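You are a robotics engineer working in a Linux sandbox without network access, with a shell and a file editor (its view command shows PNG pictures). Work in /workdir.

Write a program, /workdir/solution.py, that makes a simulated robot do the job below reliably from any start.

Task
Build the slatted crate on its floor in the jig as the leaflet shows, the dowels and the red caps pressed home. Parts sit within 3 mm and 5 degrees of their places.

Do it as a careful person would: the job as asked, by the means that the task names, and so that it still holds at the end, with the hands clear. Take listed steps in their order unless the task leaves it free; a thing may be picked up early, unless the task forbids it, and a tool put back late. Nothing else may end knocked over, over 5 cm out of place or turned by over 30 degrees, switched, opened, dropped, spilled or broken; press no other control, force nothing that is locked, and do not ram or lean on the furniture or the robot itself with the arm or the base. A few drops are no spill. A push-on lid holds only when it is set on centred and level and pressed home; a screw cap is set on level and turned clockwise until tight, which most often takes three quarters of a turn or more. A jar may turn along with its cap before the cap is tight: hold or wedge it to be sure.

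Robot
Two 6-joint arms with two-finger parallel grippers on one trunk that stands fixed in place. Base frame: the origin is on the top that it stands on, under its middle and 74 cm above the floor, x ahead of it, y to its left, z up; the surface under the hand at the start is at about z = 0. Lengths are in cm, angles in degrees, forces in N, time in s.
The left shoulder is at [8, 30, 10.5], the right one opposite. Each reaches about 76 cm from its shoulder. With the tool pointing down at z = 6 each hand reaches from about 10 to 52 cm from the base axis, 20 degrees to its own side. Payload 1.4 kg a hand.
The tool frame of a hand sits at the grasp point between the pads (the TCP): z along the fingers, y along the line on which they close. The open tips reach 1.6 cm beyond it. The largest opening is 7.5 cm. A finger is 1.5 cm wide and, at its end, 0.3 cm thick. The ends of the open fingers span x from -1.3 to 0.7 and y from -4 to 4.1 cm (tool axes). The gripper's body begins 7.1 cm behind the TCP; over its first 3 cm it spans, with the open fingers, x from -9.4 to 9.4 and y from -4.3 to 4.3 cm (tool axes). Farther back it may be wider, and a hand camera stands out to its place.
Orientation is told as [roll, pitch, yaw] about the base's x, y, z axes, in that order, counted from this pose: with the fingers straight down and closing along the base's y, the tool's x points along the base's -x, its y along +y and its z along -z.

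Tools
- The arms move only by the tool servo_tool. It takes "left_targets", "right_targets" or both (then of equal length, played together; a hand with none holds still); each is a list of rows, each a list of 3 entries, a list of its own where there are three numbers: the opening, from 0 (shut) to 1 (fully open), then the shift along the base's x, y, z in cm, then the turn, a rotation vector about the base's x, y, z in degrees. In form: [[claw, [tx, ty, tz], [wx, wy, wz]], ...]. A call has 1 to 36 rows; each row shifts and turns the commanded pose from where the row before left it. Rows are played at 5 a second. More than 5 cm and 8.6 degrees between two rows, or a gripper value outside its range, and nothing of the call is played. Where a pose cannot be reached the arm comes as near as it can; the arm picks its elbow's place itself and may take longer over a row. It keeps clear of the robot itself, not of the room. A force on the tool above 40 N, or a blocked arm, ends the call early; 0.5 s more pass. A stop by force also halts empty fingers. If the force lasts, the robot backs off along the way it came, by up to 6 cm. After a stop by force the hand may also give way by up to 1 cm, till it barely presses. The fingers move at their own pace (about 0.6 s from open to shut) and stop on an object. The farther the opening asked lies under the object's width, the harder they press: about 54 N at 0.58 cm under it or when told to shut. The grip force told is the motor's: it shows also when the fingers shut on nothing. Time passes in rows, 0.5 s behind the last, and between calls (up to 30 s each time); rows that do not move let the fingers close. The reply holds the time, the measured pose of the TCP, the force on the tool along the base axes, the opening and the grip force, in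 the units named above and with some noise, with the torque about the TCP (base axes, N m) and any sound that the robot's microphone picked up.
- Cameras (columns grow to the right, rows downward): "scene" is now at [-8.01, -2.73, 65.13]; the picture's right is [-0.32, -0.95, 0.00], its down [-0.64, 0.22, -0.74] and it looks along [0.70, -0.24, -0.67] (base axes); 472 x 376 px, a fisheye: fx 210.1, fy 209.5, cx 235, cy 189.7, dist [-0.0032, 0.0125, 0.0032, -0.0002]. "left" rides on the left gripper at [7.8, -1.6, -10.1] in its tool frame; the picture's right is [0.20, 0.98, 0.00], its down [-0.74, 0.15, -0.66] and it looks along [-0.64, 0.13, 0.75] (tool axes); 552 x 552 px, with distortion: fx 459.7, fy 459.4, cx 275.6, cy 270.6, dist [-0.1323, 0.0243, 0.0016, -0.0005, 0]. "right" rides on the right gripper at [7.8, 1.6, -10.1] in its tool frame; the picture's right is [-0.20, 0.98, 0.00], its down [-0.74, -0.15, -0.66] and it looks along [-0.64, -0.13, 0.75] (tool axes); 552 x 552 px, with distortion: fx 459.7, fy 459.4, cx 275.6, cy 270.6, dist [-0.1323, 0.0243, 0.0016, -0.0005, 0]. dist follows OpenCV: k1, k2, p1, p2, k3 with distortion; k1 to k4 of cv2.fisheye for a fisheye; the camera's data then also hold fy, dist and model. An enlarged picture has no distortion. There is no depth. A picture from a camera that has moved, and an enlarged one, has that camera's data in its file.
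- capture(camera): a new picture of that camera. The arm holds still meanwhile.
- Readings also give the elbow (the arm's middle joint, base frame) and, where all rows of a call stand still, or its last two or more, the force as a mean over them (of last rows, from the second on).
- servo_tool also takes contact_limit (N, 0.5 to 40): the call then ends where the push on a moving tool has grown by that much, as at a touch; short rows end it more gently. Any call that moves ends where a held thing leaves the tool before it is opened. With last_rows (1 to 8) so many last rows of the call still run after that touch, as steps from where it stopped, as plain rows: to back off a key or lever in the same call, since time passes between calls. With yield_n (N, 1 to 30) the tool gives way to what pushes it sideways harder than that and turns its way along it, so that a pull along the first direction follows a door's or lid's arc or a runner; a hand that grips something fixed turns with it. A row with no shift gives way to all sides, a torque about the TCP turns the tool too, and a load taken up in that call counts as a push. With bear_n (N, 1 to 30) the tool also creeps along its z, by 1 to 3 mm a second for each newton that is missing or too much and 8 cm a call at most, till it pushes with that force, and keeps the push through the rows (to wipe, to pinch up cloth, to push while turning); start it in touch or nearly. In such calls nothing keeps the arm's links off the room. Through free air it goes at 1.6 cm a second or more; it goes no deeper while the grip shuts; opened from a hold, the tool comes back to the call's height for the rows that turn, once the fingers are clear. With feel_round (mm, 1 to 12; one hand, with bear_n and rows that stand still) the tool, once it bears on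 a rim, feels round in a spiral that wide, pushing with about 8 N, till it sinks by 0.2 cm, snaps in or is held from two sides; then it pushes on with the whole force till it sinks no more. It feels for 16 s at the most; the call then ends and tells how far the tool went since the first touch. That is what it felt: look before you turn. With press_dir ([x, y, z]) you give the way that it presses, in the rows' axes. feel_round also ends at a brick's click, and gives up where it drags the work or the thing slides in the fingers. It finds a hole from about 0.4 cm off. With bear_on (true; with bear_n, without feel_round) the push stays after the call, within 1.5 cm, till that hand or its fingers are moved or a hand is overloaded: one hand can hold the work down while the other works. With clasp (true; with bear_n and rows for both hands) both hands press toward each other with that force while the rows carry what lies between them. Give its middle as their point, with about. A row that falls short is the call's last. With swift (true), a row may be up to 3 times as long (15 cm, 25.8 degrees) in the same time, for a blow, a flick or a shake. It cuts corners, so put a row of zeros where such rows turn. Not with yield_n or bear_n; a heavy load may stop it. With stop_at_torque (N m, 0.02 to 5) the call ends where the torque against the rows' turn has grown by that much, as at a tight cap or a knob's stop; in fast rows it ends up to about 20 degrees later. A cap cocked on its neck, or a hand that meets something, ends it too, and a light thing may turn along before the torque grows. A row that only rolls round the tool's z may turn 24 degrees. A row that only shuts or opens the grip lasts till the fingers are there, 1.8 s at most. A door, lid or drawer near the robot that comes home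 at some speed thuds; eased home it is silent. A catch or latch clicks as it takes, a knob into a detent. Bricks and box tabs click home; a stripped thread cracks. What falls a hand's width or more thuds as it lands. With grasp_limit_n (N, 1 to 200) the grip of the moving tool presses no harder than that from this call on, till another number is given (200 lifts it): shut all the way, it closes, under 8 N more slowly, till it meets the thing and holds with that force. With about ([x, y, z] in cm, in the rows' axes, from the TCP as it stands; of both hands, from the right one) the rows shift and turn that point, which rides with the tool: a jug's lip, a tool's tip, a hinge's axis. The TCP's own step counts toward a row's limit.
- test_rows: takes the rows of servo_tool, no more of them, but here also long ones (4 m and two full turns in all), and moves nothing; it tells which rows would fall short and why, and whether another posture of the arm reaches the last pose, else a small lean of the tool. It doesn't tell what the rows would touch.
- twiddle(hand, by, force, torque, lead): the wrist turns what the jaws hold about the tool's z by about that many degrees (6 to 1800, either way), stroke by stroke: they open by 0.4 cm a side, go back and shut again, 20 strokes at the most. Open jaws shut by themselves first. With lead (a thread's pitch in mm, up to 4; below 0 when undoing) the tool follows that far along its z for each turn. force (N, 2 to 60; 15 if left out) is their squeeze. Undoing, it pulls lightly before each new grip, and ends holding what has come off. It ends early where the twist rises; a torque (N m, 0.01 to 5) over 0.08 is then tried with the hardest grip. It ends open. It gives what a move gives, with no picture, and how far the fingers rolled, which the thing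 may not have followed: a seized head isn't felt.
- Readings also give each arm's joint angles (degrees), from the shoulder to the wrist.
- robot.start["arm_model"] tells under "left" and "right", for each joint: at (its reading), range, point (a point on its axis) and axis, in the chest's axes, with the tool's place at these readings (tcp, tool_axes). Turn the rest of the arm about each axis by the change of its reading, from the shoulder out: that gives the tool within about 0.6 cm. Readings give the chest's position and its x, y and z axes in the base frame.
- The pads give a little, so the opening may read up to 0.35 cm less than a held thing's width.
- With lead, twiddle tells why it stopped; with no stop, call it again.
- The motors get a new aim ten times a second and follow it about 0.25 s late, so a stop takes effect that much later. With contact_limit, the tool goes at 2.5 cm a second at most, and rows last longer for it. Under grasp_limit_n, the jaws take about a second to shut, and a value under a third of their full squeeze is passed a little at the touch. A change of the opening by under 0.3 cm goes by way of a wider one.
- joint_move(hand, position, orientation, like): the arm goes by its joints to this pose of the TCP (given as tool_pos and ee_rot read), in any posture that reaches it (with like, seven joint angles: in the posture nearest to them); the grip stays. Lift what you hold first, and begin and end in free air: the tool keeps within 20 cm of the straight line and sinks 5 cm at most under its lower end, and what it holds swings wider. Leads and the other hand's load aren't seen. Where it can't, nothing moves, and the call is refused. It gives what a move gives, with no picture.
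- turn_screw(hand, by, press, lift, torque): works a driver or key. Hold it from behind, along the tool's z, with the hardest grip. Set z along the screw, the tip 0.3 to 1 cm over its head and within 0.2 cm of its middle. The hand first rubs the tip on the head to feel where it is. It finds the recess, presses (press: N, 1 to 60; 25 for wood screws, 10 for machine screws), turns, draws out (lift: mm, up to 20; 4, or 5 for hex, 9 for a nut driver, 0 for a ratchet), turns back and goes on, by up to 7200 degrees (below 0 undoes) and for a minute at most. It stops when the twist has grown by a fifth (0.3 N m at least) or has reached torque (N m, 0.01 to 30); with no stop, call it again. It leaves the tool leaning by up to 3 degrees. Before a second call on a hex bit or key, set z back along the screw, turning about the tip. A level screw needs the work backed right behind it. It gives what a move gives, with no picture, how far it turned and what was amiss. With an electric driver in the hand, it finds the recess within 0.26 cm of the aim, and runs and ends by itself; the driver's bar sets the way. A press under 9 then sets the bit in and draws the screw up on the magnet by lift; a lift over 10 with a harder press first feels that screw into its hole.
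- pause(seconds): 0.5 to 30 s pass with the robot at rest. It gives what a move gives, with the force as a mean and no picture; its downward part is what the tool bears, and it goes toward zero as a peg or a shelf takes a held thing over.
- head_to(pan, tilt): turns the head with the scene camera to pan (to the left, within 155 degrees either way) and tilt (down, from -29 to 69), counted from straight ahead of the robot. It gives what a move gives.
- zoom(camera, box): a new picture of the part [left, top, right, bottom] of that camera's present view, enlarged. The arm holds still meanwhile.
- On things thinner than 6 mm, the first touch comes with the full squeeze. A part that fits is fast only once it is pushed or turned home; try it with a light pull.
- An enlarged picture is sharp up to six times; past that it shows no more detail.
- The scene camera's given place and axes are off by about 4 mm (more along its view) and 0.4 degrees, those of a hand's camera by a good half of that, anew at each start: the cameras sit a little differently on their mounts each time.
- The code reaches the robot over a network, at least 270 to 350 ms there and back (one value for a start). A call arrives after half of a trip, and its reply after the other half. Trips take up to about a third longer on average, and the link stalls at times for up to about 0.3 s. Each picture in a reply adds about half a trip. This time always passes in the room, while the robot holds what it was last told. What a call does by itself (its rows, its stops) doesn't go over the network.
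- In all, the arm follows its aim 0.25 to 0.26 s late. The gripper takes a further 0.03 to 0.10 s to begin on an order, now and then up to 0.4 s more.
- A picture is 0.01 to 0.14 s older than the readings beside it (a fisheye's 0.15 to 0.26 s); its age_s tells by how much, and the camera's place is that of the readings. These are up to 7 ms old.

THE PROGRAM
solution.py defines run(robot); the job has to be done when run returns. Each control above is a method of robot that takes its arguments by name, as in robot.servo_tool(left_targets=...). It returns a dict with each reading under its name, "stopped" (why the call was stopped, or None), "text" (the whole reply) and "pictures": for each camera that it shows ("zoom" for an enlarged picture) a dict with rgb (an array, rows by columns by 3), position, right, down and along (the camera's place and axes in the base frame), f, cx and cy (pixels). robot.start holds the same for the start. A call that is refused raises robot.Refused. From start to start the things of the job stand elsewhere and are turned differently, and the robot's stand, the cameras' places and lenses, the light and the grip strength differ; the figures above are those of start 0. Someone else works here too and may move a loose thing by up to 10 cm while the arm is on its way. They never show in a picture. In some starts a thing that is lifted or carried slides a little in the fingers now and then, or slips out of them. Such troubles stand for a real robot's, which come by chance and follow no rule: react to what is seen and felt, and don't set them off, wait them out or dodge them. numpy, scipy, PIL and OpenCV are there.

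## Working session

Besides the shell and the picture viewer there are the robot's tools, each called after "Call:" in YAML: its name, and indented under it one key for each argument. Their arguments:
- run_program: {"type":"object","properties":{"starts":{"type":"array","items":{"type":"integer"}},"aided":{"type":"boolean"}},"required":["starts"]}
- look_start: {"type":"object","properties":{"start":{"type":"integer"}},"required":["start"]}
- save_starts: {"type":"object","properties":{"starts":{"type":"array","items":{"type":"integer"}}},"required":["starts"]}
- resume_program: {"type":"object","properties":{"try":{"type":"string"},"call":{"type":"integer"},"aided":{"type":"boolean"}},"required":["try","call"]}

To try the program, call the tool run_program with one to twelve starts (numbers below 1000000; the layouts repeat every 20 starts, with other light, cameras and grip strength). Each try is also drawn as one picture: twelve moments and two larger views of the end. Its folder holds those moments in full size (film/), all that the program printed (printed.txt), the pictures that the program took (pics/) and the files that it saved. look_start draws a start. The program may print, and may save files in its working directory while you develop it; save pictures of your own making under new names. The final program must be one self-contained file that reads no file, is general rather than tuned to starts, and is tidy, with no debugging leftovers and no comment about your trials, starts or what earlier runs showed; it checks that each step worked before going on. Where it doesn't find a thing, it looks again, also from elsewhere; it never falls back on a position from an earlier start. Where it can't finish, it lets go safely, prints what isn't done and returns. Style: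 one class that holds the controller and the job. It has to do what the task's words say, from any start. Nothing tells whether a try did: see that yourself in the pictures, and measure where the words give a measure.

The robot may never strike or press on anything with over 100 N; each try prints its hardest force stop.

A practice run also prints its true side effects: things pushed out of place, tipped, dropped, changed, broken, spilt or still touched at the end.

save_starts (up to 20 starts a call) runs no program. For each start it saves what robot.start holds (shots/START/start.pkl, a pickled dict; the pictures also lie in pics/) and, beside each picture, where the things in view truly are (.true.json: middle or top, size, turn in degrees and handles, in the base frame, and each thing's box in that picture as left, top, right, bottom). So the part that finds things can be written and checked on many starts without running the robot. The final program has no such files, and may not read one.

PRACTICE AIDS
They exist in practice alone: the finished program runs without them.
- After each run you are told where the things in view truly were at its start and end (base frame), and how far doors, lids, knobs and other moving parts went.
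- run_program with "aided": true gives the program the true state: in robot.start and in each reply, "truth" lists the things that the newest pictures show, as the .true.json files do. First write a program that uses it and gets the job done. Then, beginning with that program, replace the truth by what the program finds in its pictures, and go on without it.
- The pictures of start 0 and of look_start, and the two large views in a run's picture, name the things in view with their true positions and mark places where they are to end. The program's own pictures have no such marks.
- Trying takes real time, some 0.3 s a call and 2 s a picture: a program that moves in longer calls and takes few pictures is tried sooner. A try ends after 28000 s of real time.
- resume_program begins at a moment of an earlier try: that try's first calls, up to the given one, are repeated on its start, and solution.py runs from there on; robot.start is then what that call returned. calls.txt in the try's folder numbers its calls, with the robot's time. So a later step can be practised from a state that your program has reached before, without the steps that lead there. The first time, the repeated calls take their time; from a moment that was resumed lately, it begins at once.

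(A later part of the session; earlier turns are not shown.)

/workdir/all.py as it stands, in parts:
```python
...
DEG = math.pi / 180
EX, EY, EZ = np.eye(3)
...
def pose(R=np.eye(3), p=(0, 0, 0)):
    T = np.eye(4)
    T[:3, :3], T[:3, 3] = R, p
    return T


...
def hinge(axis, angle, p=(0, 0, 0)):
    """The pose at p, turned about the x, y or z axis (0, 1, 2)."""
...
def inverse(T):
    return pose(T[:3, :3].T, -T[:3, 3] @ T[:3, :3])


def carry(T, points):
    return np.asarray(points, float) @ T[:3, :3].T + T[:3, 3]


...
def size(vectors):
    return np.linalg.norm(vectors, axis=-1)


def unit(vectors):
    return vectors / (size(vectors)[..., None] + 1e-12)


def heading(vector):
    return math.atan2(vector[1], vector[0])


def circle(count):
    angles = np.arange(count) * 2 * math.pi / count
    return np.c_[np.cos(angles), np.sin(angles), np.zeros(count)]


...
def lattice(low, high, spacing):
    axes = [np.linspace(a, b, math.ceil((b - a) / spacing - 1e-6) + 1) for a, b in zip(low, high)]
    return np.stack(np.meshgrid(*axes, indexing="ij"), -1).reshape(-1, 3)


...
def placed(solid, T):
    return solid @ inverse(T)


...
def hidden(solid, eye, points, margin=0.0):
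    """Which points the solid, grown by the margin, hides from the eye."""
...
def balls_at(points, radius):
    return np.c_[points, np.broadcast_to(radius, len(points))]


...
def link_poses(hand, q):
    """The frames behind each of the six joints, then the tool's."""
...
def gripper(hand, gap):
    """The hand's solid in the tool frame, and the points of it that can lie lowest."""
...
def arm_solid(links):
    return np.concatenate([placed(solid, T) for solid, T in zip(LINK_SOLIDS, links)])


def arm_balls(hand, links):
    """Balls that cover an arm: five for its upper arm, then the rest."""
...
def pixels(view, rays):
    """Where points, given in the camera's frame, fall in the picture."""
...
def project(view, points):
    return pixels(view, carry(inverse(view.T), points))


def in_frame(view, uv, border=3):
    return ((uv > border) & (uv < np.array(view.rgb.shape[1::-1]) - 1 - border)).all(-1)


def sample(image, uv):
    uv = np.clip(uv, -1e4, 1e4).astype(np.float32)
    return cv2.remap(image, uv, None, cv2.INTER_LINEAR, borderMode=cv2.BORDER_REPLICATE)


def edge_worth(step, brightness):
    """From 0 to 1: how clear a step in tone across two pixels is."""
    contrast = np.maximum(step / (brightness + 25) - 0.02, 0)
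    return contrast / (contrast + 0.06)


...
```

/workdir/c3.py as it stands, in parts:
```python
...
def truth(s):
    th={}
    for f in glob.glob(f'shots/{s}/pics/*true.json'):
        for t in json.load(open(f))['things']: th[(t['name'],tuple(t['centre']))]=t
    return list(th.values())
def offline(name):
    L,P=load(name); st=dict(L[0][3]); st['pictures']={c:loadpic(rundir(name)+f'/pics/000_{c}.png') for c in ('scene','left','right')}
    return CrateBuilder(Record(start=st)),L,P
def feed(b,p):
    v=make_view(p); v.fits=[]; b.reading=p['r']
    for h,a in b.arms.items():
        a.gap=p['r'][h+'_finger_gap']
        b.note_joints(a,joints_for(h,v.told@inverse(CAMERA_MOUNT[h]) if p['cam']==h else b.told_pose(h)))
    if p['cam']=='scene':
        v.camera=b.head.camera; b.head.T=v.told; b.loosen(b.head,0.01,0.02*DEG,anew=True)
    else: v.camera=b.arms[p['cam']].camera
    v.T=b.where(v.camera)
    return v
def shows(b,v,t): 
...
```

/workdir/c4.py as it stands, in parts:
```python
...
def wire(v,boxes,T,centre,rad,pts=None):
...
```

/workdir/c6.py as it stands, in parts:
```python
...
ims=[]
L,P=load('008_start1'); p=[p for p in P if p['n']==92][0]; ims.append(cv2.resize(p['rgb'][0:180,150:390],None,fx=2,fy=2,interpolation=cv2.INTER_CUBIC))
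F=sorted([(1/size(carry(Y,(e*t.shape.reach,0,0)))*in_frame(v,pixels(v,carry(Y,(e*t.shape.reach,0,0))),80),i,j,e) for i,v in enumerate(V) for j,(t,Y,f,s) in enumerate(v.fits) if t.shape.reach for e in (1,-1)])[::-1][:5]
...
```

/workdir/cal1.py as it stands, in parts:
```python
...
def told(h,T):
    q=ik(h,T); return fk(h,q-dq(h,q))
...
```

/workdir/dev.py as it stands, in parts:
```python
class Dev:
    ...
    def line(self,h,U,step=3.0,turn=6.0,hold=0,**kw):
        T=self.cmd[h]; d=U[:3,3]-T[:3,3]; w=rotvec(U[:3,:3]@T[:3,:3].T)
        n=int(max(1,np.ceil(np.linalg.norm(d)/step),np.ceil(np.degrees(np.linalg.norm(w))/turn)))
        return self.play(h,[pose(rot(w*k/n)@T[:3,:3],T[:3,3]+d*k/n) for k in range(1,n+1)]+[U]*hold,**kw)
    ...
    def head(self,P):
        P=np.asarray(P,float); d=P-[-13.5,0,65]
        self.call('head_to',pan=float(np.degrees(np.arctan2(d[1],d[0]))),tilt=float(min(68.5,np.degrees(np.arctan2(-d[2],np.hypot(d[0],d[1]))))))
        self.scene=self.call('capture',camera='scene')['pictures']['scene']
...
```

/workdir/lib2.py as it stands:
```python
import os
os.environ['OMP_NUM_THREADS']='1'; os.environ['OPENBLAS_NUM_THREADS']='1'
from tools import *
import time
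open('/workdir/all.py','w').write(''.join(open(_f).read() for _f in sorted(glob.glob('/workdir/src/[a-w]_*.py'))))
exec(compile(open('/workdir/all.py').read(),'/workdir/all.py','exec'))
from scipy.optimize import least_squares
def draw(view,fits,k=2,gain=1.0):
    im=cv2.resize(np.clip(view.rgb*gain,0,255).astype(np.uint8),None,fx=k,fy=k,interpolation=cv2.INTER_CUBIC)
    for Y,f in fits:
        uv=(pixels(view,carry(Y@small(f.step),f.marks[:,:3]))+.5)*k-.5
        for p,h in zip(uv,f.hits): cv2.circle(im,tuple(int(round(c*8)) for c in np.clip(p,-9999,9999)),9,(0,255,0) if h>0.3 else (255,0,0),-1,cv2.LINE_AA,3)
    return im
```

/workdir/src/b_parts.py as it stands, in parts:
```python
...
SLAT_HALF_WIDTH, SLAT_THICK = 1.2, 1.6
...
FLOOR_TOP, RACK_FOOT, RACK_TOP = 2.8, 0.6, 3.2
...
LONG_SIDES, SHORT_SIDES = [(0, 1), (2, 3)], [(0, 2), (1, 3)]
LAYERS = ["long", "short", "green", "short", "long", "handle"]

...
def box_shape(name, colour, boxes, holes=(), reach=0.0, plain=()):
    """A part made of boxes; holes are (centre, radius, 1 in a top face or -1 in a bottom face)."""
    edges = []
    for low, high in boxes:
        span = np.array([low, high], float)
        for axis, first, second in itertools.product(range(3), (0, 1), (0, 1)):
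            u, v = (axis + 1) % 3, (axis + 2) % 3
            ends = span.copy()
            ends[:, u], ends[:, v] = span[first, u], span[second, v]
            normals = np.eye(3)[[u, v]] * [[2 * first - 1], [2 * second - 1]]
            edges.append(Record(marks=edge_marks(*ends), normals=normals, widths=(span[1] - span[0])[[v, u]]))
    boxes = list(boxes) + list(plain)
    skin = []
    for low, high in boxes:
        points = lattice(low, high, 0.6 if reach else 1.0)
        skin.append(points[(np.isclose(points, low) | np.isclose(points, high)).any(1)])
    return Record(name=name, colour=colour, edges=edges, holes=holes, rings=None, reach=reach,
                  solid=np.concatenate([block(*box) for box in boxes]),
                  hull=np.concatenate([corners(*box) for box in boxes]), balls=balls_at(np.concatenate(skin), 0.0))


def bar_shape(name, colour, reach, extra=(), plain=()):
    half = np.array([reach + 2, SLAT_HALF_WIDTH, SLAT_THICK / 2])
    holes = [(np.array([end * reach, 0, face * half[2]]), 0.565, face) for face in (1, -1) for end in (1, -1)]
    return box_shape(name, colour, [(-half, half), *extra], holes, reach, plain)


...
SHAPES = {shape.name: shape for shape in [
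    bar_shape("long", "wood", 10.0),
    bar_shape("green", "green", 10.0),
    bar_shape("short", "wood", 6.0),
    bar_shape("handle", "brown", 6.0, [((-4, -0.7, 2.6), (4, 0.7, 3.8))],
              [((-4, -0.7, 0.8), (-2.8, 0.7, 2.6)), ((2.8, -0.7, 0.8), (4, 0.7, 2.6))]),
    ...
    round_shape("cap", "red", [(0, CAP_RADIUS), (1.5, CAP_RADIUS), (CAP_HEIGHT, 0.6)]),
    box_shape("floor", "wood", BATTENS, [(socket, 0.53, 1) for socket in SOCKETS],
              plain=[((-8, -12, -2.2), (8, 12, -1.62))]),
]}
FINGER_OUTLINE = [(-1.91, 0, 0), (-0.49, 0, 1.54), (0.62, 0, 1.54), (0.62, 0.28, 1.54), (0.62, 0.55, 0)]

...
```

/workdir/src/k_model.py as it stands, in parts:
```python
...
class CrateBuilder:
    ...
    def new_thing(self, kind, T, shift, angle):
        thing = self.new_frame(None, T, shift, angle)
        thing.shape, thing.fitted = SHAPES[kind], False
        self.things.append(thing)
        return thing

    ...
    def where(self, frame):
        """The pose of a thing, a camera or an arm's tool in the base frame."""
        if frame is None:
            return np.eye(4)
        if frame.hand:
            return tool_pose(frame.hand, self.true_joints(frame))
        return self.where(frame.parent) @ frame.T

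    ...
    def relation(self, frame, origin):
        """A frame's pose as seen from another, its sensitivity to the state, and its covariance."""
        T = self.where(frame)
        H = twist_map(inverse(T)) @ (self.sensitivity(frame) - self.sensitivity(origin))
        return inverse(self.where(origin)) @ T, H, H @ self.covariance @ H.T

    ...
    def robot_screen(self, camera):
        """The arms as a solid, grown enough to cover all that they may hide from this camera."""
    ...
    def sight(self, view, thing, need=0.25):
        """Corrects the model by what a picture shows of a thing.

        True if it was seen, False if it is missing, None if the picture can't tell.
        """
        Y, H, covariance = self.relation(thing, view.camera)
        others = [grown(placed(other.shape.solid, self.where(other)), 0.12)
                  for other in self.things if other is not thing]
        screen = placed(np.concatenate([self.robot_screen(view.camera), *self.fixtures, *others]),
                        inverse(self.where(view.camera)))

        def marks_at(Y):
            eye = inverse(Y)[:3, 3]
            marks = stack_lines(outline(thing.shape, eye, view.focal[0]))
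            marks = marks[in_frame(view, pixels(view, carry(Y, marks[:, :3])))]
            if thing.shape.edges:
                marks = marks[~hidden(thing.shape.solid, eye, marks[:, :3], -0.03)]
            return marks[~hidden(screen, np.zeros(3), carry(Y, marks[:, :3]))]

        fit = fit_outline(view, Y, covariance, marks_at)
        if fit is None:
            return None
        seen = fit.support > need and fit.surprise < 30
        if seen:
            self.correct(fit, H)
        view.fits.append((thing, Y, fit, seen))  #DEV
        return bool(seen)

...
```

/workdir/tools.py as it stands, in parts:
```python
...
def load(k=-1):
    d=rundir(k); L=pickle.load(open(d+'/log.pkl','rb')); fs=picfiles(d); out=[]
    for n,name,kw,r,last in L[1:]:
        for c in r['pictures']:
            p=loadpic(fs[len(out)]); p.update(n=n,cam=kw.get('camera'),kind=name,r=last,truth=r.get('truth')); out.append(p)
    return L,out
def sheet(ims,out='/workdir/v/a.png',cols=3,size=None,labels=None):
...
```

View /workdir/v/a.png

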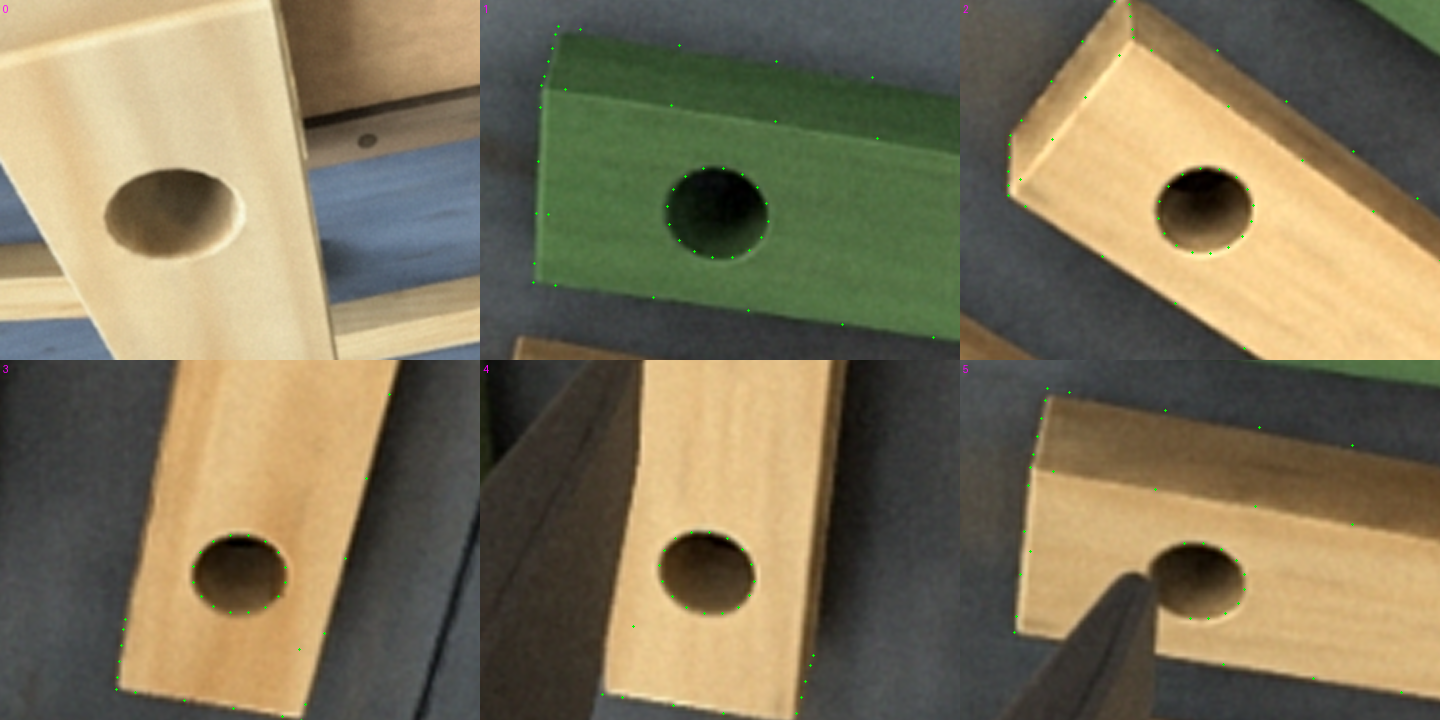

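```bash
cd /workdir
python - <<'EOF'
s=open('src/b_parts.py').read()
s=s.replace("span = np.array([low, high], float)\n","span = np.array([low, high]) + EDGE_ROUNDING\n").replace('0.565, face','0.54, face').replace('(socket, 0.53, 1)','(socket, 0.52, 1)')
s=s.replace('LAYERS = [','EDGE_ROUNDING = np.array([[0.01, 0.01, 0.09], [-0.01, -0.01, -0.01]])\nLAYERS = [')
s=s.replace("FINGER_OUTLINE =","""JIG_BOXES = [((-10.2, -14.2, -2.8), (10.2, 14.2, -2.25)),
             ((8.2, -8.8, -2.2), (9.8, 8.8, -0.9)), ((-9.8, -8.8, -2.2), (-8.2, 8.8, -0.9)),
             ((-4.5, 12.2, -2.2), (4.5, 13.8, -0.9)), ((-4.5, -13.8, -2.2), (4.5, -12.2, -0.9))]
RACK_BOX, RACK_HOLES = ((-9.6, -1.8, 0), (9.6, 1.8, RACK_TOP)), np.array([-7.5, -2.5, 2.5, 7.5])
FINGER_OUTLINE =""")
open('src/b_parts.py','w').write(s)
s=open('src/k_model.py').read()
s=s.replace("self.robot_screen(view.camera), *self.fixtures","view.screen, *self.fixtures")
s=s.replace('''        Y, H, covariance = self.relation(thing, view.camera)
        others''','''        if view.camera is self.head.camera:
            self.head.T = view.told
        Y, H, covariance = self.relation(thing, view.camera)
        if not in_frame(view, pixels(view, carry(Y, thing.shape.balls[::5, :3]))).any():
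            return None
        others''')
open('src/k_model.py','w').write(s)
s=open('c3.py').read().replace("    v.T=b.where(v.camera)\n    return v","    v.T=b.where(v.camera); v.screen=b.robot_screen(v.camera)\n    return v"); open('c3.py','w').write(s)
EOF
cat > src/d_map.py <<'EOF'

# ---------------------------------------------------------------- the chart of the table
# A chart is a grid over the table, level with the tops of lying slats. Of all the
# pictures that show a cell it keeps the tint nearest to the table's own.

CELL = 0.15
CHART_LOW, CHART_HIGH = np.array([-15.0, -99]), np.array([75.0, 99])


def tint(rgb):
    """Warmth (red against blue) and greenness, free of brightness."""
    red, green, blue = np.moveaxis(np.log(rgb + 6), -1, 0)
    return np.stack([red - blue, 2 * green - red - blue], -1)


def table_tint(views):
    """The tint of the table, the coolest wide surface in these pictures."""
    tints = []
    for view in views:
        points = lattice((0, -70, 0), (66, 70, 0), 2.0)
        uv = project(view, points)
        shown = in_frame(view, uv)
        uv = uv[shown][~hidden(view.screen, view.T[:3, 3], points[shown])]
        tints += list(tint(sample(view.rgb, uv[None])[0])) if len(uv) else []
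    tints = np.array(tints)
    return np.median(tints[tints[:, 0] < np.percentile(tints[:, 0], 15) + 0.25], 0)


def has_colour(tints, colour):
    warm, green = tints[..., 0], tints[..., 1]
    if colour == "table":
        return (warm < 0.27) & (np.abs(green) < 0.3)
    if colour == "paper":
        return (warm > 0.27) & (warm < 0.7) & (np.abs(green) < 0.2)
    if colour == "wood":
        return (warm > 0.3) & (warm < 1.35) & (green > -0.15) & (green < 0.45)
    if colour == "green":
        return green > 0.42
    if colour == "brown":
        return (warm > 1.0) & (green > -0.3 * warm) & (green < 0.3)
    return (warm > 0.9) & (green < -0.3 * warm)


def new_chart():
    shape = tuple(np.round((CHART_HIGH - CHART_LOW) / CELL).astype(int))
    return Record(tint=np.full(shape + (2,), np.nan, np.float32),
                  holes=np.zeros(shape, np.float32), rods=np.zeros(shape, np.float32))


def cell_points(cells, height=0.0):
    return np.concatenate([CHART_LOW + CELL * cells, np.full(cells.shape[:-1] + (1,), height)], -1)


def read_chart(layer, points):
    cells = np.clip(np.round((points[..., :2] - CHART_LOW) / CELL).astype(int), 0, np.array(layer.shape[:2]) - 1)
    return layer[cells[..., 0], cells[..., 1]]


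def disc(radius):
    return cv2.getStructuringElement(cv2.MORPH_ELLIPSE, (2 * round(radius / CELL) + 1,) * 2)


def hole_score(grey):
    """How well a slat's hole, dark in a lighter face, fits at each cell."""
    grey = cv2.GaussianBlur(np.log(grey + 8), (0, 0), 0.7)
    gx, gy = cv2.Sobel(grey, -1, 1, 0) / 8, cv2.Sobel(grey, -1, 0, 1) / 8
    norm = np.hypot(gx, gy) + 0.035
    y, x = np.mgrid[-6:7, -6:7].astype(np.float32)
    radius = np.hypot(x, y) + 1e-6
    ring = np.exp(-0.5 * ((radius - 0.5 / CELL) / 0.6) ** 2)
    ring /= ring.sum() * radius
    return cv2.filter2D(gx / norm, -1, ring * x) + cv2.filter2D(gy / norm, -1, ring * y)


def rod_score(view, feet):
    """How well a dowel that stands in the rack fits at each of these places."""
    across = unit(np.cross(feet - view.T[:3, 3], EZ)) * 0.85
    score, left = np.zeros(len(feet)), np.arange(len(feet))
    for height in (12.5, 10.7, 8.9, 7.1, 5.3):
        if not len(left):
            return score * 0
        points = feet[left] + height * EZ
        uv = project(view, np.array([points, points + across[left], points - across[left], feet[left] + 14.2 * EZ]))
        inside = in_frame(view, uv).all(0)
        left, uv = left[inside], np.round(uv[:, inside]).astype(int)
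        tones = view.tones[uv[..., 1], uv[..., 0]]
        worth = edge_worth(size(tones[1:] - tones[0]) / 2, tones[0, :, 0]).min(0)
        wooden = has_colour(tint(view.rgb[uv[0, :, 1], uv[0, :, 0]]) - view.camera.table, "wood")
        score[left] += worth / 5
        left = left[wooden & (worth > 0.15)]
    left = left[~hidden(view.screen, view.T[:3, 3], feet[left] + 13.5 * EZ)]
    return score * np.isin(np.arange(len(feet)), left)


def add_to_chart(chart, view, screen=(), rods=False):
    """Enters what a picture shows, leaving out what the robot or the screen hides."""
    eye = view.T[:3, 3]
    coarse = np.stack(np.mgrid[:len(chart.holes):4, :len(chart.holes[0]):4], -1)
    points = cell_points(coarse + 1.5, SLAT_THICK)
    shown = in_frame(view, project(view, points), 6) & (unit(eye - points)[..., 2] > 0.45)
    shown[shown] = ~hidden(np.concatenate([view.screen, *screen]), eye, points[shown], 0.4)
    if not shown.any():
        return
    (a, b), (c, d) = coarse[shown].min(0), coarse[shown].max(0) + 4
    cells = np.stack(np.mgrid[a:c, b:d], -1)
    shown = shown.repeat(4, 0).repeat(4, 1)[a:c, b:d]
    rgb = sample(view.rgb, project(view, cell_points(cells, SLAT_THICK)))
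    tints = tint(cv2.GaussianBlur(rgb, (0, 0), 1.0)) - view.camera.table
    better = shown & ~(size(chart.tint[a:c, b:d]) < size(tints))
    chart.tint[a:c, b:d][better] = tints[better]
    chart.holes[a:c, b:d] = np.maximum(chart.holes[a:c, b:d], hole_score(rgb.mean(2)) * shown)
    if rods:
        feet = cell_points(np.stack(np.mgrid[:len(chart.holes):2, :len(chart.holes[0]):2], -1) + 0.5)
        shown = in_frame(view, project(view, feet + 9 * EZ)) & (unit(eye - feet - 13 * EZ)[..., 2] > 0.25)
        score = np.zeros(shown.shape)
        score[shown] = rod_score(view, feet[shown])
        chart.rods += cv2.dilate(score.repeat(2, 0).repeat(2, 1), disc(0.5))


def chart_holes(chart):
    peaks = (chart.holes == cv2.dilate(chart.holes, disc(1.0))) & (chart.holes > 0.55)
    return cell_points(np.argwhere(peaks))


def chart_bars(chart):
    """The slats and handles, as (kind, pose): two holes the right way apart in a strip of one colour."""
    holes, found = chart_holes(chart), []
    for (i, a), (j, b) in itertools.combinations(enumerate(holes), 2):
        for kind in ("green", "long", "handle", "short"):
            shape = SHAPES[kind]
            error = abs(size(b - a) - 2 * shape.reach)
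            if error < 0.7:
                T = hinge(2, heading(b - a), (a + b) / 2 + SLAT_THICK / 2 * EZ)
                strip = lattice((-shape.reach - 1.2, -0.4, 0), (shape.reach + 1.2, 0.4, 0), 0.4)
                strip = strip[np.abs(np.abs(strip[:, 0]) - shape.reach) > 0.9]
                share = has_colour(read_chart(chart.tint, carry(T, strip)), shape.colour).mean()
                if share > 0.85:
                    found.append((share - error / 10, {i, j}, kind, T))
    bars, used = [], set()
    for _, ends, kind, T in sorted(found, key=lambda entry: -entry[0]):
        if not ends & used:
            bars.append((kind, T))
            used |= ends
    return bars


def chart_floor(chart):
    """The floor's pose: two drilled battens side by side, with a board between them."""
    battens = [T for kind, T in chart_bars(chart) if kind == "short"]
    for A, B in itertools.combinations(battens, 2):
        offset = np.abs(inverse(A) @ B)
        T = pose(A[:3, :3], (A + B)[:3, 3] * [0.5, 0.5, 0] + FLOOR_TOP * EZ)
        board = read_chart(chart.tint, carry(T, lattice((-5, -7, 0), (5, 7, 0), 1.0)))
        if size(offset[:2, 3] - (0, 20.4)) < 1 and offset[1, 0] < 0.06 and has_colour(board, "table").mean() < 0.1:
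            return T
    return None


def blobs(mask, thinnest):
    """The points of each patch of a mask, without its parts that are thinner than this."""
    mask = cv2.morphologyEx(mask.astype(np.uint8), cv2.MORPH_OPEN, disc(thinnest / 2))
    labels = ndimage.label(mask)[0]
    return [cell_points(np.argwhere(labels[box] == k + 1) + [box[0].start, box[1].start])
            for k, box in enumerate(ndimage.find_objects(labels))]


def chart_caps(chart):
    """The caps, as (kind, pose): red patches of their size with the table round them."""
    found = []
    for points in blobs(has_colour(chart.tint, "red"), 1.0):
        centre = points.mean(0)
        around = has_colour(read_chart(chart.tint, centre + 2.9 * circle(24)), "table").mean()
        if 1.8 < len(points) * CELL ** 2 < 12 and size(points - centre).max() < 2.7 and around > 0.3:
            found.append(("cap", pose(p=centre)))
    return found


def chart_rack(chart):
    """The likeliest pose of the rack, and the score of its worst dowel there."""
    rods = cv2.GaussianBlur(chart.rods, (0, 0), 2)
    peaks = cell_points(np.argwhere((rods == cv2.dilate(rods, disc(1.5))) & (rods > 0.2)))
    best, result = 0.0, (None, 0.0)
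    for peak, hole in itertools.product(peaks, RACK_HOLES[:2]):
        rows = peak + circle(180)[:, None] * (RACK_HOLES - hole)[:, None]
        scores = np.sqrt(read_chart(rods, rows))
        k = scores.sum(1).argmax()
        if scores[k].sum() > best:
            best, result = scores[k].sum(), (hinge(2, 2 * k * DEG, rows[k].mean(0)), scores[k].min() ** 2)
    return result


def chart_clutter(chart):
    """Balls on all that is not table: low ones, and a slope on each standing leaflet."""
    other = ~np.isnan(chart.tint[..., 0]) & ~has_colour(chart.tint, "table")
    other = cv2.erode(other.astype(np.uint8), disc(0.7)) > 0
    balls = [balls_at(cell_points(8 * np.argwhere(other[::8, ::8]), 2.8), 0.8)]
    paper, table = has_colour(chart.tint, "paper"), has_colour(chart.tint, "table")
    slope = lattice((0, 0, 0), (16, 0, 24), 2.0)
    slope = slope[slope[:, 0] + slope[:, 2] / 2 < 16] @ [[1, 0, 0], [0, 1, 0], [0.5, 0, 1]] + 2 * EX
    run = round(12 / CELL)
    for y in range(0, other.shape[1], 13):
        for x in np.flatnonzero(paper[:-run, y]):
            if table[:x, y].sum() > run and paper[x:x + run, y].mean() > 0.3 and table[x:, y].mean() < 0.04:
                balls.append(balls_at(cell_points(np.array([x, y])) + slope, 1.0))
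                break
    return np.concatenate(balls)

EOF
cat > c7.py <<'EOF'
from c3 import *
def render(ch):
    im=np.zeros(ch.holes.shape+(3,),np.uint8); im[~np.isnan(ch.tint[...,0])]=(255,0,255)
    for c,col in dict(table=(60,80,130),wood=(230,200,120),paper=(255,255,255),green=(0,170,0),brown=(140,70,20),red=(255,0,0)).items(): im[has_colour(ch.tint,c)]=col
    return im
def px(p): c=(np.asarray(p)[:2]-CHART_LOW)/CELL; return (int(c[1]),int(c[0]))
def survey(s):
    t0=time.time(); b,L,P=offline('010_start%d'%s); V=[feed(b,p) for p in P if p['kind']=='zoom']
    b.head.camera.table=table_tint(V); T=None
    for idx in ([4,5,6],[7,8,9,10],[0,1,2,3]):
        ch=new_chart()
        for i in idx: add_to_chart(ch,V[i]); add_to_chart(ch,V[i+11])
        T=chart_floor(ch)
        if T is not None: break
    if T is None: print(s,'no floor'); return render(ch)[::-1,::-1]
    b.floor=b.new_thing('floor',T,(1,1,.03),(.002,.002,.03))
    for kind,U in chart_bars(ch):
        if size(U[:2,3]-T[:2,3])>13: b.new_thing(kind,U,(1,1,.02),(.002,.002,.03))
    for v in [V[i] for i in idx]+V:
        for t in b.things: b.sight(v,t)
    ch=new_chart()
    for v in V: v.T=v.told@b.head.camera.T; add_to_chart(ch,v,rods=True)
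    F=[(k,U) for k,U in chart_bars(ch)+chart_caps(ch) if size(U[:2,3]-T[:2,3])>12]; R,rs=chart_rack(ch)
    print(s,b.head.camera.table,T[:2,3],{k:sum(k==f[0] for f in F) for k in ('long','green','short','handle','cap')},None if R is None else R[:2,3],round(rs,2),len(chart_holes(ch)),'t',round(time.time()-t0),{k[0]:np.nanmedian(read_chart(ch.tint,carry(U,lattice((-.5,-.3,0),(.5,.3,0),.3))),0).round(2).astype(float).round(2).tolist() for k,U in F if k!='short'})
    im=render(ch); im[ch.rods>.3]=(0,255,255)
    for h in chart_holes(ch): cv2.circle(im,px(h),5,(0,0,0),-1)
    for k,U in F: cv2.line(im,px(carry(U,(SHAPES[k].reach+.1,0,0))),px(carry(U,(-SHAPES[k].reach,0,0))),(0,0,0),3)
    C=chart_clutter(ch)
    for c in C[C[:,2]==0]: cv2.circle(im,px(c),3,(255,128,0),-1)
    return im[::-1,::-1]
if __name__=='__main__':
    S=[int(a) for a in sys.argv[1:]] or [1,102,104,105,107,109,113,114,115,116,117,119]
    sheet([survey(s) for s in S],cols=3 if len(S)>4 else 2,size=520 if len(S)>4 else 760,labels=S)
EOF
python c7.py
```

```text
1 no floor
102 no floor
104 no floor
105 no floor
107 no floor
109 no floor
113 no floor
114 no floor
115 no floor
116 no floor
117 no floor
119 no floor
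```

View /workdir/v/a.png

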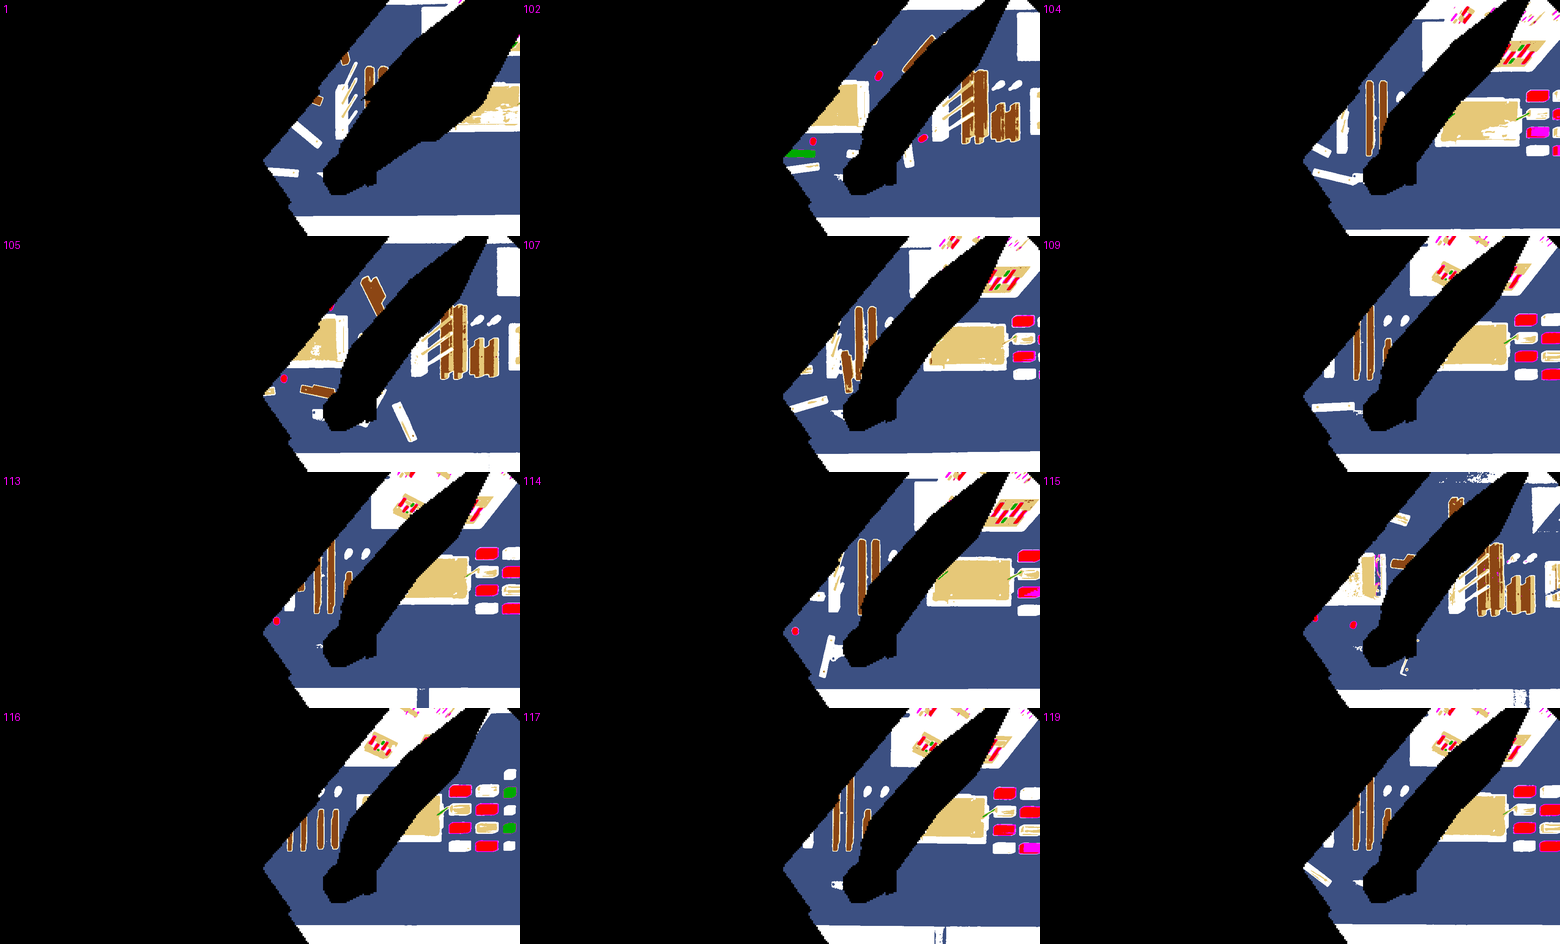

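```bash
cd /workdir && cat > c8.py <<'EOF'
from c7 import *
for s in (1,104,109,115,119):
    b,L,P=offline('010_start%d'%s); V=[feed(b,p) for p in P if p['kind']=='zoom']; b.head.camera.table=table_tint(V)
    ch=new_chart()
    for i in (4,5,6,15,16,17): add_to_chart(ch,V[i])
    pk=(ch.holes==cv2.dilate(ch.holes,disc(1.0)))&(ch.holes>0.3)
    print(s,b.head.camera.table,np.sort(ch.holes[pk])[::-1][:50:2],[k for k,T in chart_bars(ch)])
    o={}
    for v in V[11:]+V[:11]:
        g=lattice((0,-70,0),(66,70,0),2.); uv=project(v,g); uv=uv[in_frame(v,uv)&~hidden(v.screen,v.T[:3,3],g)]
        if len(uv)<20: continue
        c=sample(v.rgb,uv[None])[0]; c=c[has_colour(tint(c)-b.head.camera.table,'table')]
        if len(c)<10: continue
        ref=np.median(c,0); o.setdefault('table',[]).append(np.r_[tint(ref),np.percentile(c[:,0],98)/ref[0],ref[0]])
        for t in truth(s%20):
            if 'corner' in t['name']: continue
            p=np.array([t['centre']])+[0,0,.5]; uv=project(v,p)
            if in_frame(v,uv,25)[0] and not hidden(v.screen,v.T[:3,3],p,1)[0]:
                x,y=uv[0].astype(int); w=v.rgb[y-14:y+14,x-14:x+14].reshape(-1,3); c=np.median(w[np.argsort(-size(w-ref) if KIND[t['name']] in('long','short') else -size(tint(w)-tint(ref)))[:100]],0)
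                o.setdefault(SHAPES[KIND[t['name']]].colour,[]).append(np.r_[tint(c)-b.head.camera.table,c[0]/ref[0],c[0]])
    for k,a in o.items(): print('  ',k,np.min(a,0),np.median(a,0),np.max(a,0))
EOF
python c8.py
```

```text
1 [-0.29  0.  ] [0.93 0.92 0.91 0.89 0.89 0.89 0.88 0.87 0.85 0.79 0.72 0.68 0.68 0.66 0.65 0.64 0.63 0.63 0.62 0.61 0.6  0.6  0.58 0.58 0.57] ['handle', 'short', 'short', 'long', 'short', 'long', 'short', 'short', 'short', 'long', 'short', 'long', 'long', 'long', 'long', 'short', 'long', 'long', 'long']
   table [-0.3  -0.02  1.11 61.56] [ -0.28   0.     1.23 108.96] [ -0.25   0.05   1.71 166.2 ]
   wood [  0.38   0.12   2.02 181.  ] [  0.6    0.14   2.29 228.  ] [  0.65   0.15   2.94 253.  ]
   brown [ 1.29  0.15  0.78 78.  ] [ 1.31  0.17  0.86 87.  ] [ 1.32  0.18  0.97 89.  ]
   green [ 0.23  0.85  0.85 55.  ] [ 0.24  0.85  0.87 65.5 ] [ 0.25  0.85  0.89 76.  ]
104 [-0.19  0.05] [0.93 0.91 0.9  0.89 0.89 0.89 0.88 0.8  0.68 0.66 0.65 0.64 0.64 0.62 0.61 0.61 0.6  0.59 0.59 0.59 0.59 0.58 0.58 0.58 0.57] ['short', 'short', 'handle', 'short', 'short', 'long', 'short', 'long', 'short', 'short']
   table [-0.25  0.03  1.14 78.16] [ -0.19   0.05   1.37 121.71] [ -0.15   0.07   2.13 165.95]
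   wood [  0.19  -0.05   1.56 253.  ] [  0.39   0.14   2.11 255.  ] [  0.54   0.16   2.38 255.  ]
   brown [  1.09   0.13   1.   111.5 ] [  1.14   0.13   1.22 150.75] [  1.26   0.17   1.52 187.  ]
   green [ 0.22  0.82  0.79 88.5 ] [ 0.22  0.82  0.79 88.5 ] [ 0.22  0.82  0.79 88.5 ]
109 [-0.12  0.01] [0.93 0.91 0.89 0.88 0.88 0.87 0.76 0.68 0.67 0.66 0.65 0.63 0.61 0.6  0.59 0.59 0.59 0.58 0.57 0.57 0.56 0.56 0.56 0.56 0.55] ['handle', 'short', 'short', 'long', 'handle', 'short', 'long', 'short']
   table [-0.15 -0.    1.1  85.73] [ -0.11   0.01   1.15 113.06] [ -0.08   0.03   1.36 140.82]
   wood [  0.35   0.12   1.83 219.  ] [  0.54   0.15   2.24 249.  ] [  0.66   0.17   2.38 255.  ]
   brown [  1.23   0.12   1.03 110.  ] [  1.26   0.13   1.12 120.75] [  1.29   0.15   1.33 134.5 ]
   green [ 0.19  0.82  0.5  69.  ] [ 0.19  0.82  0.51 69.5 ] [ 0.19  0.82  0.52 70.  ]
115 [0.09 0.01] [0.91 0.9  0.9  0.89 0.89 0.89 0.89 0.88 0.87 0.77 0.73 0.72 0.71 0.71 0.69 0.66 0.66 0.65 0.65 0.64 0.64 0.63 0.62 0.62 0.61] ['short', 'long', 'green', 'short', 'short', 'long', 'short', 'short', 'long', 'short', 'long']
   table [  0.06  -0.01   1.09 100.53] [  0.09   0.01   1.41 119.9 ] [  0.14   0.08   2.22 179.56]
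   wood [  0.19   0.15   1.83 240.  ] [  0.32   0.23   2.1  255.  ] [  0.6    0.24   2.31 255.  ]
   red [  1.48  -0.66   1.56 178.5 ] [  1.49  -0.64   1.62 189.5 ] [  1.49  -0.63   1.69 200.5 ]
   green [  0.23   0.84   0.81 106.  ] [  0.26   0.85   0.88 107.  ] [  0.27   0.86   0.98 113.  ]
119 [-0.14  0.05] [0.94 0.9  0.9  0.9  0.89 0.89 0.87 0.86 0.77 0.75 0.66 0.65 0.63 0.61 0.61 0.6  0.59 0.59 0.58 0.58 0.57 0.57 0.56 0.56 0.56] ['short', 'short', 'short', 'short', 'long', 'handle', 'short', 'short', 'short', 'long', 'short']
   table [-0.16  0.02  1.14 65.16] [-0.14  0.05  1.23 95.12] [ -0.11   0.07   1.44 141.14]
   wood [  0.56   0.13   2.24 185.  ] [  0.6    0.15   2.48 220.5 ] [  0.64   0.17   2.85 238.  ]
   brown [ 1.24  0.11  1.   86.5 ] [ 1.3   0.14  1.05 89.  ] [  1.33   0.17   1.18 102.  ]
   green [ 0.21  0.84  0.77 69.  ] [ 0.21  0.84  0.77 69.  ] [ 0.21  0.84  0.77 69.  ]
```

```bash
cd /workdir && python - <<'EOF'
s=open('src/d_map.py').read()
s=s.replace('''def has_colour(''','''def tint_off_table(view, rgb):
    """Tint counted from the table's; what is nearly overexposed gets back the warmth it lost."""
    return tint(rgb) - view.camera.table + np.clip((rgb[..., :1] - 225) / 25, 0, 1) * [0.3, 0]


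def has_colour(''')
s=s.replace('tint(view.rgb[uv[0, :, 1], uv[0, :, 0]]) - view.camera.table','tint_off_table(view, view.rgb[uv[0, :, 1], uv[0, :, 0]])').replace('tint(cv2.GaussianBlur(rgb, (0, 0), 1.0)) - view.camera.table','tint_off_table(view, cv2.GaussianBlur(rgb, (0, 0), 1.0))')
s=s.replace('chart.holes > 0.55','chart.holes > 0.74').replace('found.append((share - error / 10,','found.append((share + read_chart(chart.holes, holes[[i, j]]).min() - error / 10,')
s=s.replace('(warm > 1.0) & (green > -0.3','(warm > 0.9) & (green > -0.3')
open('src/d_map.py','w').write(s)
s=open('c7.py').read().replace(",{k[0]:np.nanmedian(read_chart(ch.tint,carry(U,lattice((-.5,-.3,0),(.5,.3,0),.3))),0).round(2).astype(float).round(2).tolist() for k,U in F if k!='short'}","");open('c7.py','w').write(s)
EOF
python c7.py
```

```text
1 [-0.29  0.  ] [36.79 10.46] {'long': 0, 'green': 0, 'short': 5, 'handle': 1, 'cap': 4} [ 31.55 -30.75] 1.25 24 t 3
102 no floor
104 no floor
105 no floor
107 no floor
109 no floor
113 no floor
114 no floor
115 no floor
116 no floor
117 no floor
119 no floor
```

View /workdir/v/a.png

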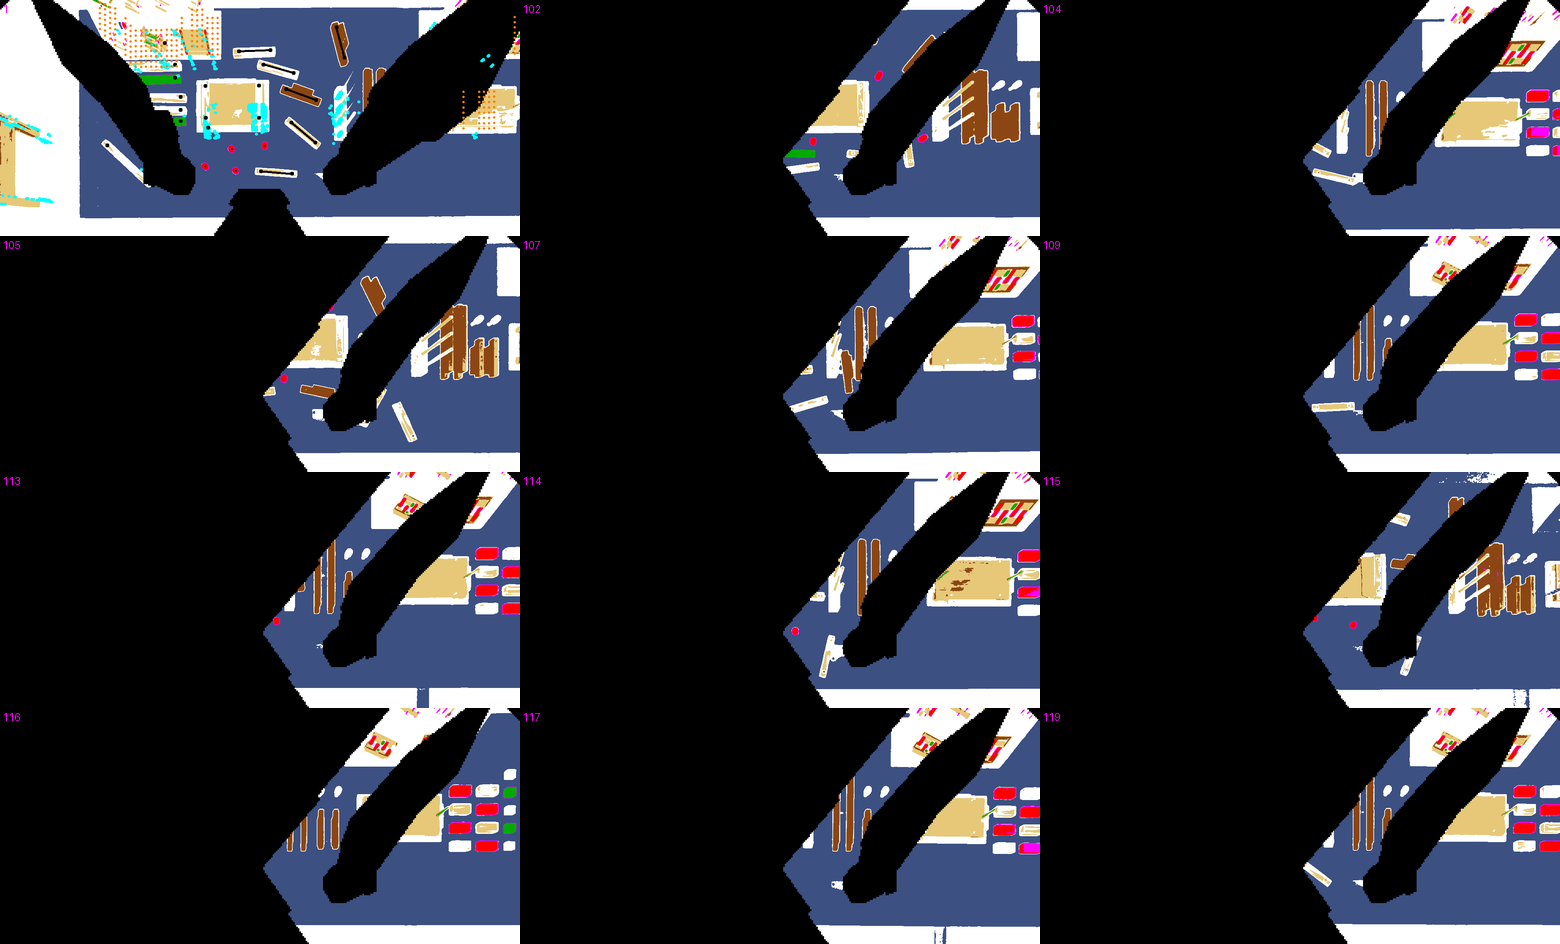

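```bash
cd /workdir && cat > c9.py <<'EOF'
from c3 import *
ims=[]
for s in (102,116):
    L,P=load('010_start%d'%s); C=[p for p in P if p['kind']=='capture']; ims+=[C[2]['rgb'],C[0]['rgb']]
G=lattice((0,0,1.6),(64,84,1.6),2.); eye=np.array([-9,2.5,64.]); rng=np.random.default_rng(0); out=[]
use=~((G[:,0]>53)&(G[:,1]>42))
for i in range(25000):
    q=rng.uniform(JOINT_MIN+.1,JOINT_MAX-.1); q[4]=np.pi/2; q[5]=0
    if not 100*DEG<q[1:4].sum()<190*DEG: continue
    K=link_poses('left',q); B=arm_balls('left',K)
    if (B[5:,2]-B[5:,3]).min()<17 or (B[:,0]+B[:,3]).max()>52 or B[:,1].min()<-5 or B[:,1].max()>75 or B[:,0].min()<-22 or size(B[:,:2]-[-13.5,0]).min()<14: continue
    h=hidden(np.r_[arm_solid(K),placed(gripper('left',7.5).solid,K[6])],eye,G,1.0)&use; out.append((q,h))
H=np.array([h for q,h in out],float); Q=np.array([q for q,h in out])/DEG; print(len(H),use.sum())
for lo,hi in ((-148,-120),(-120,-100),(-100,-80),(-80,-50),(-20,20),(20,60),(60,110)):
    k=np.flatnonzero((Q[:,0]>lo)&(Q[:,0]<hi)); i=k[H[k].sum(1).argmin()]; j=(H@H[i]).argmin(); print(Q[i].round(),H[i].sum(),'partner',Q[j].round(),H[j].sum(),H[i]@H[j])
    im=np.dstack([H[i],H[j],0*H[j]]).reshape(33,43,3)[::-1,::-1]; ims.append(cv2.resize((im*255).astype(np.uint8),(472,362),interpolation=0))
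sheet(ims[:8],cols=4,size=380)
EOF
python c9.py
```

```text
898 1293
[-129.   19.   46.   72.   90.    0.] 298.0 partner [39. 36. 33. 79. 90.  0.] 404.0 66.0
[-110.   32.   30.   82.   90.    0.] 284.0 partner [39. 36. 33. 79. 90.  0.] 404.0 67.0
[-93.  11.  45.  79.  90.   0.] 337.0 partner [39. 36. 33. 79. 90.  0.] 404.0 70.0
[-68.  30.  38.  77.  90.   0.] 273.0 partner [39. 36. 33. 79. 90.  0.] 404.0 69.0
[ 16. -34.  76.  63.  90.   0.] 314.0 partner [39. 36. 33. 79. 90.  0.] 404.0 74.0
[ 24. -36.  62.  78.  90.   0.] 326.0 partner [38. 20. 44. 62. 90.  0.] 361.0 78.0
[100. -60.  88.  74.  90.   0.] 446.0 partner [39. 36. 33. 79. 90.  0.] 404.0 79.0
```

View /workdir/v/a.png

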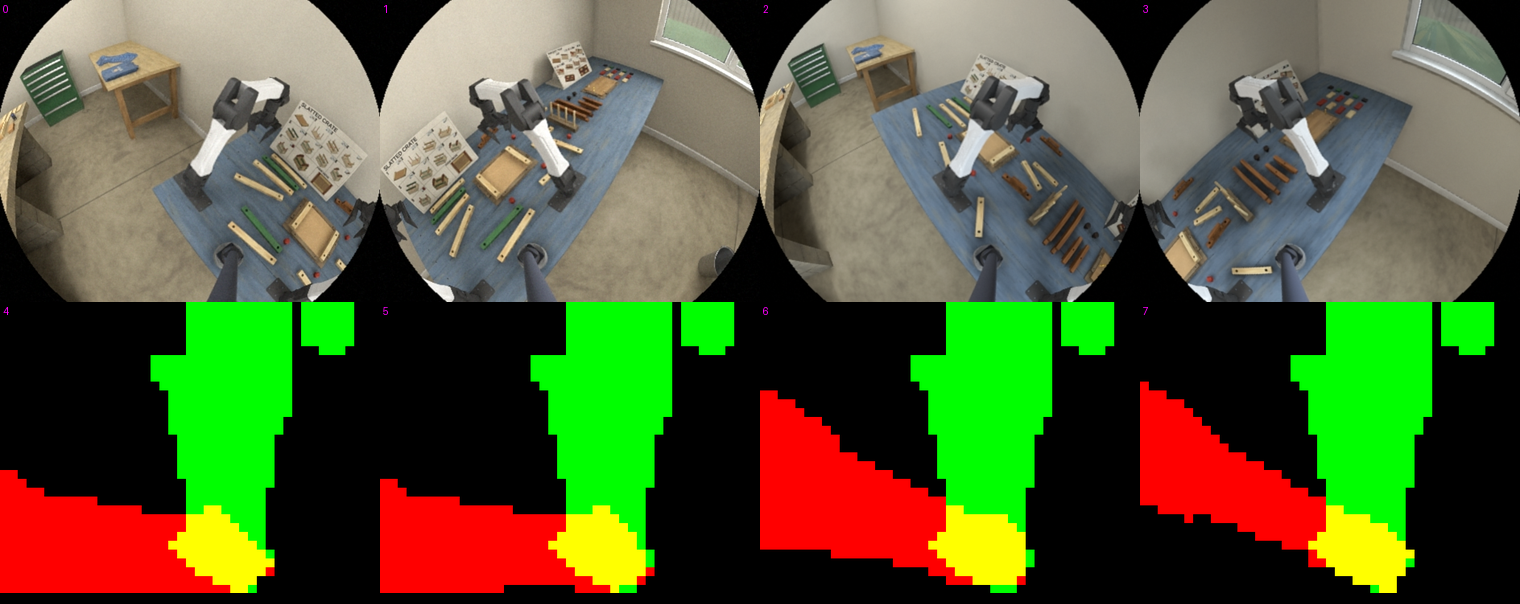

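```bash
cd /workdir
cat > c10.py <<'EOF'
from c3 import *
from c4 import wire
b,L,P=offline('010_start116'); C=[feed(b,p) for p in P if p['kind']=='capture']; ims=[]
for v in (C[0],C[2]):
    ims.append(wire(v,[((2.3,20,0),(9.7,40,2)),((2.3,-40,0),(9.7,-20,2))],np.eye(4),[3,np.sign(v.T[1,2])*14,0],30,np.r_[circle(24)*5.5,circle(24)*5.5+2*EZ,np.linspace((0,0,0),(-13.5,0,60),30)]))
b,L,P=offline('008_start1'); p=[p for p in P if p['n']==46][0]; v=feed(b,p)
uv=np.stack(np.mgrid[0:472:2,0:472:2][::-1],-1).reshape(-1,2); R=carry(v.T,np.c_[(uv-v.centre)/v.focal,np.ones(len(uv))]*200)
h=hidden(v.screen,v.T[:3,3],R).reshape(236,236).repeat(2,0).repeat(2,1); im=v.rgb.copy(); im[h]=im[h]*.8+[50,0,0]; ims.append(im.astype(np.uint8))
sheet(ims)
EOF
python c10.py 2>&1 | grep -v Warn | tail -3
```

```text
    raise TypeError(msg) from e
TypeError: Cannot handle this data type: (1, 1, 3), <f4
```

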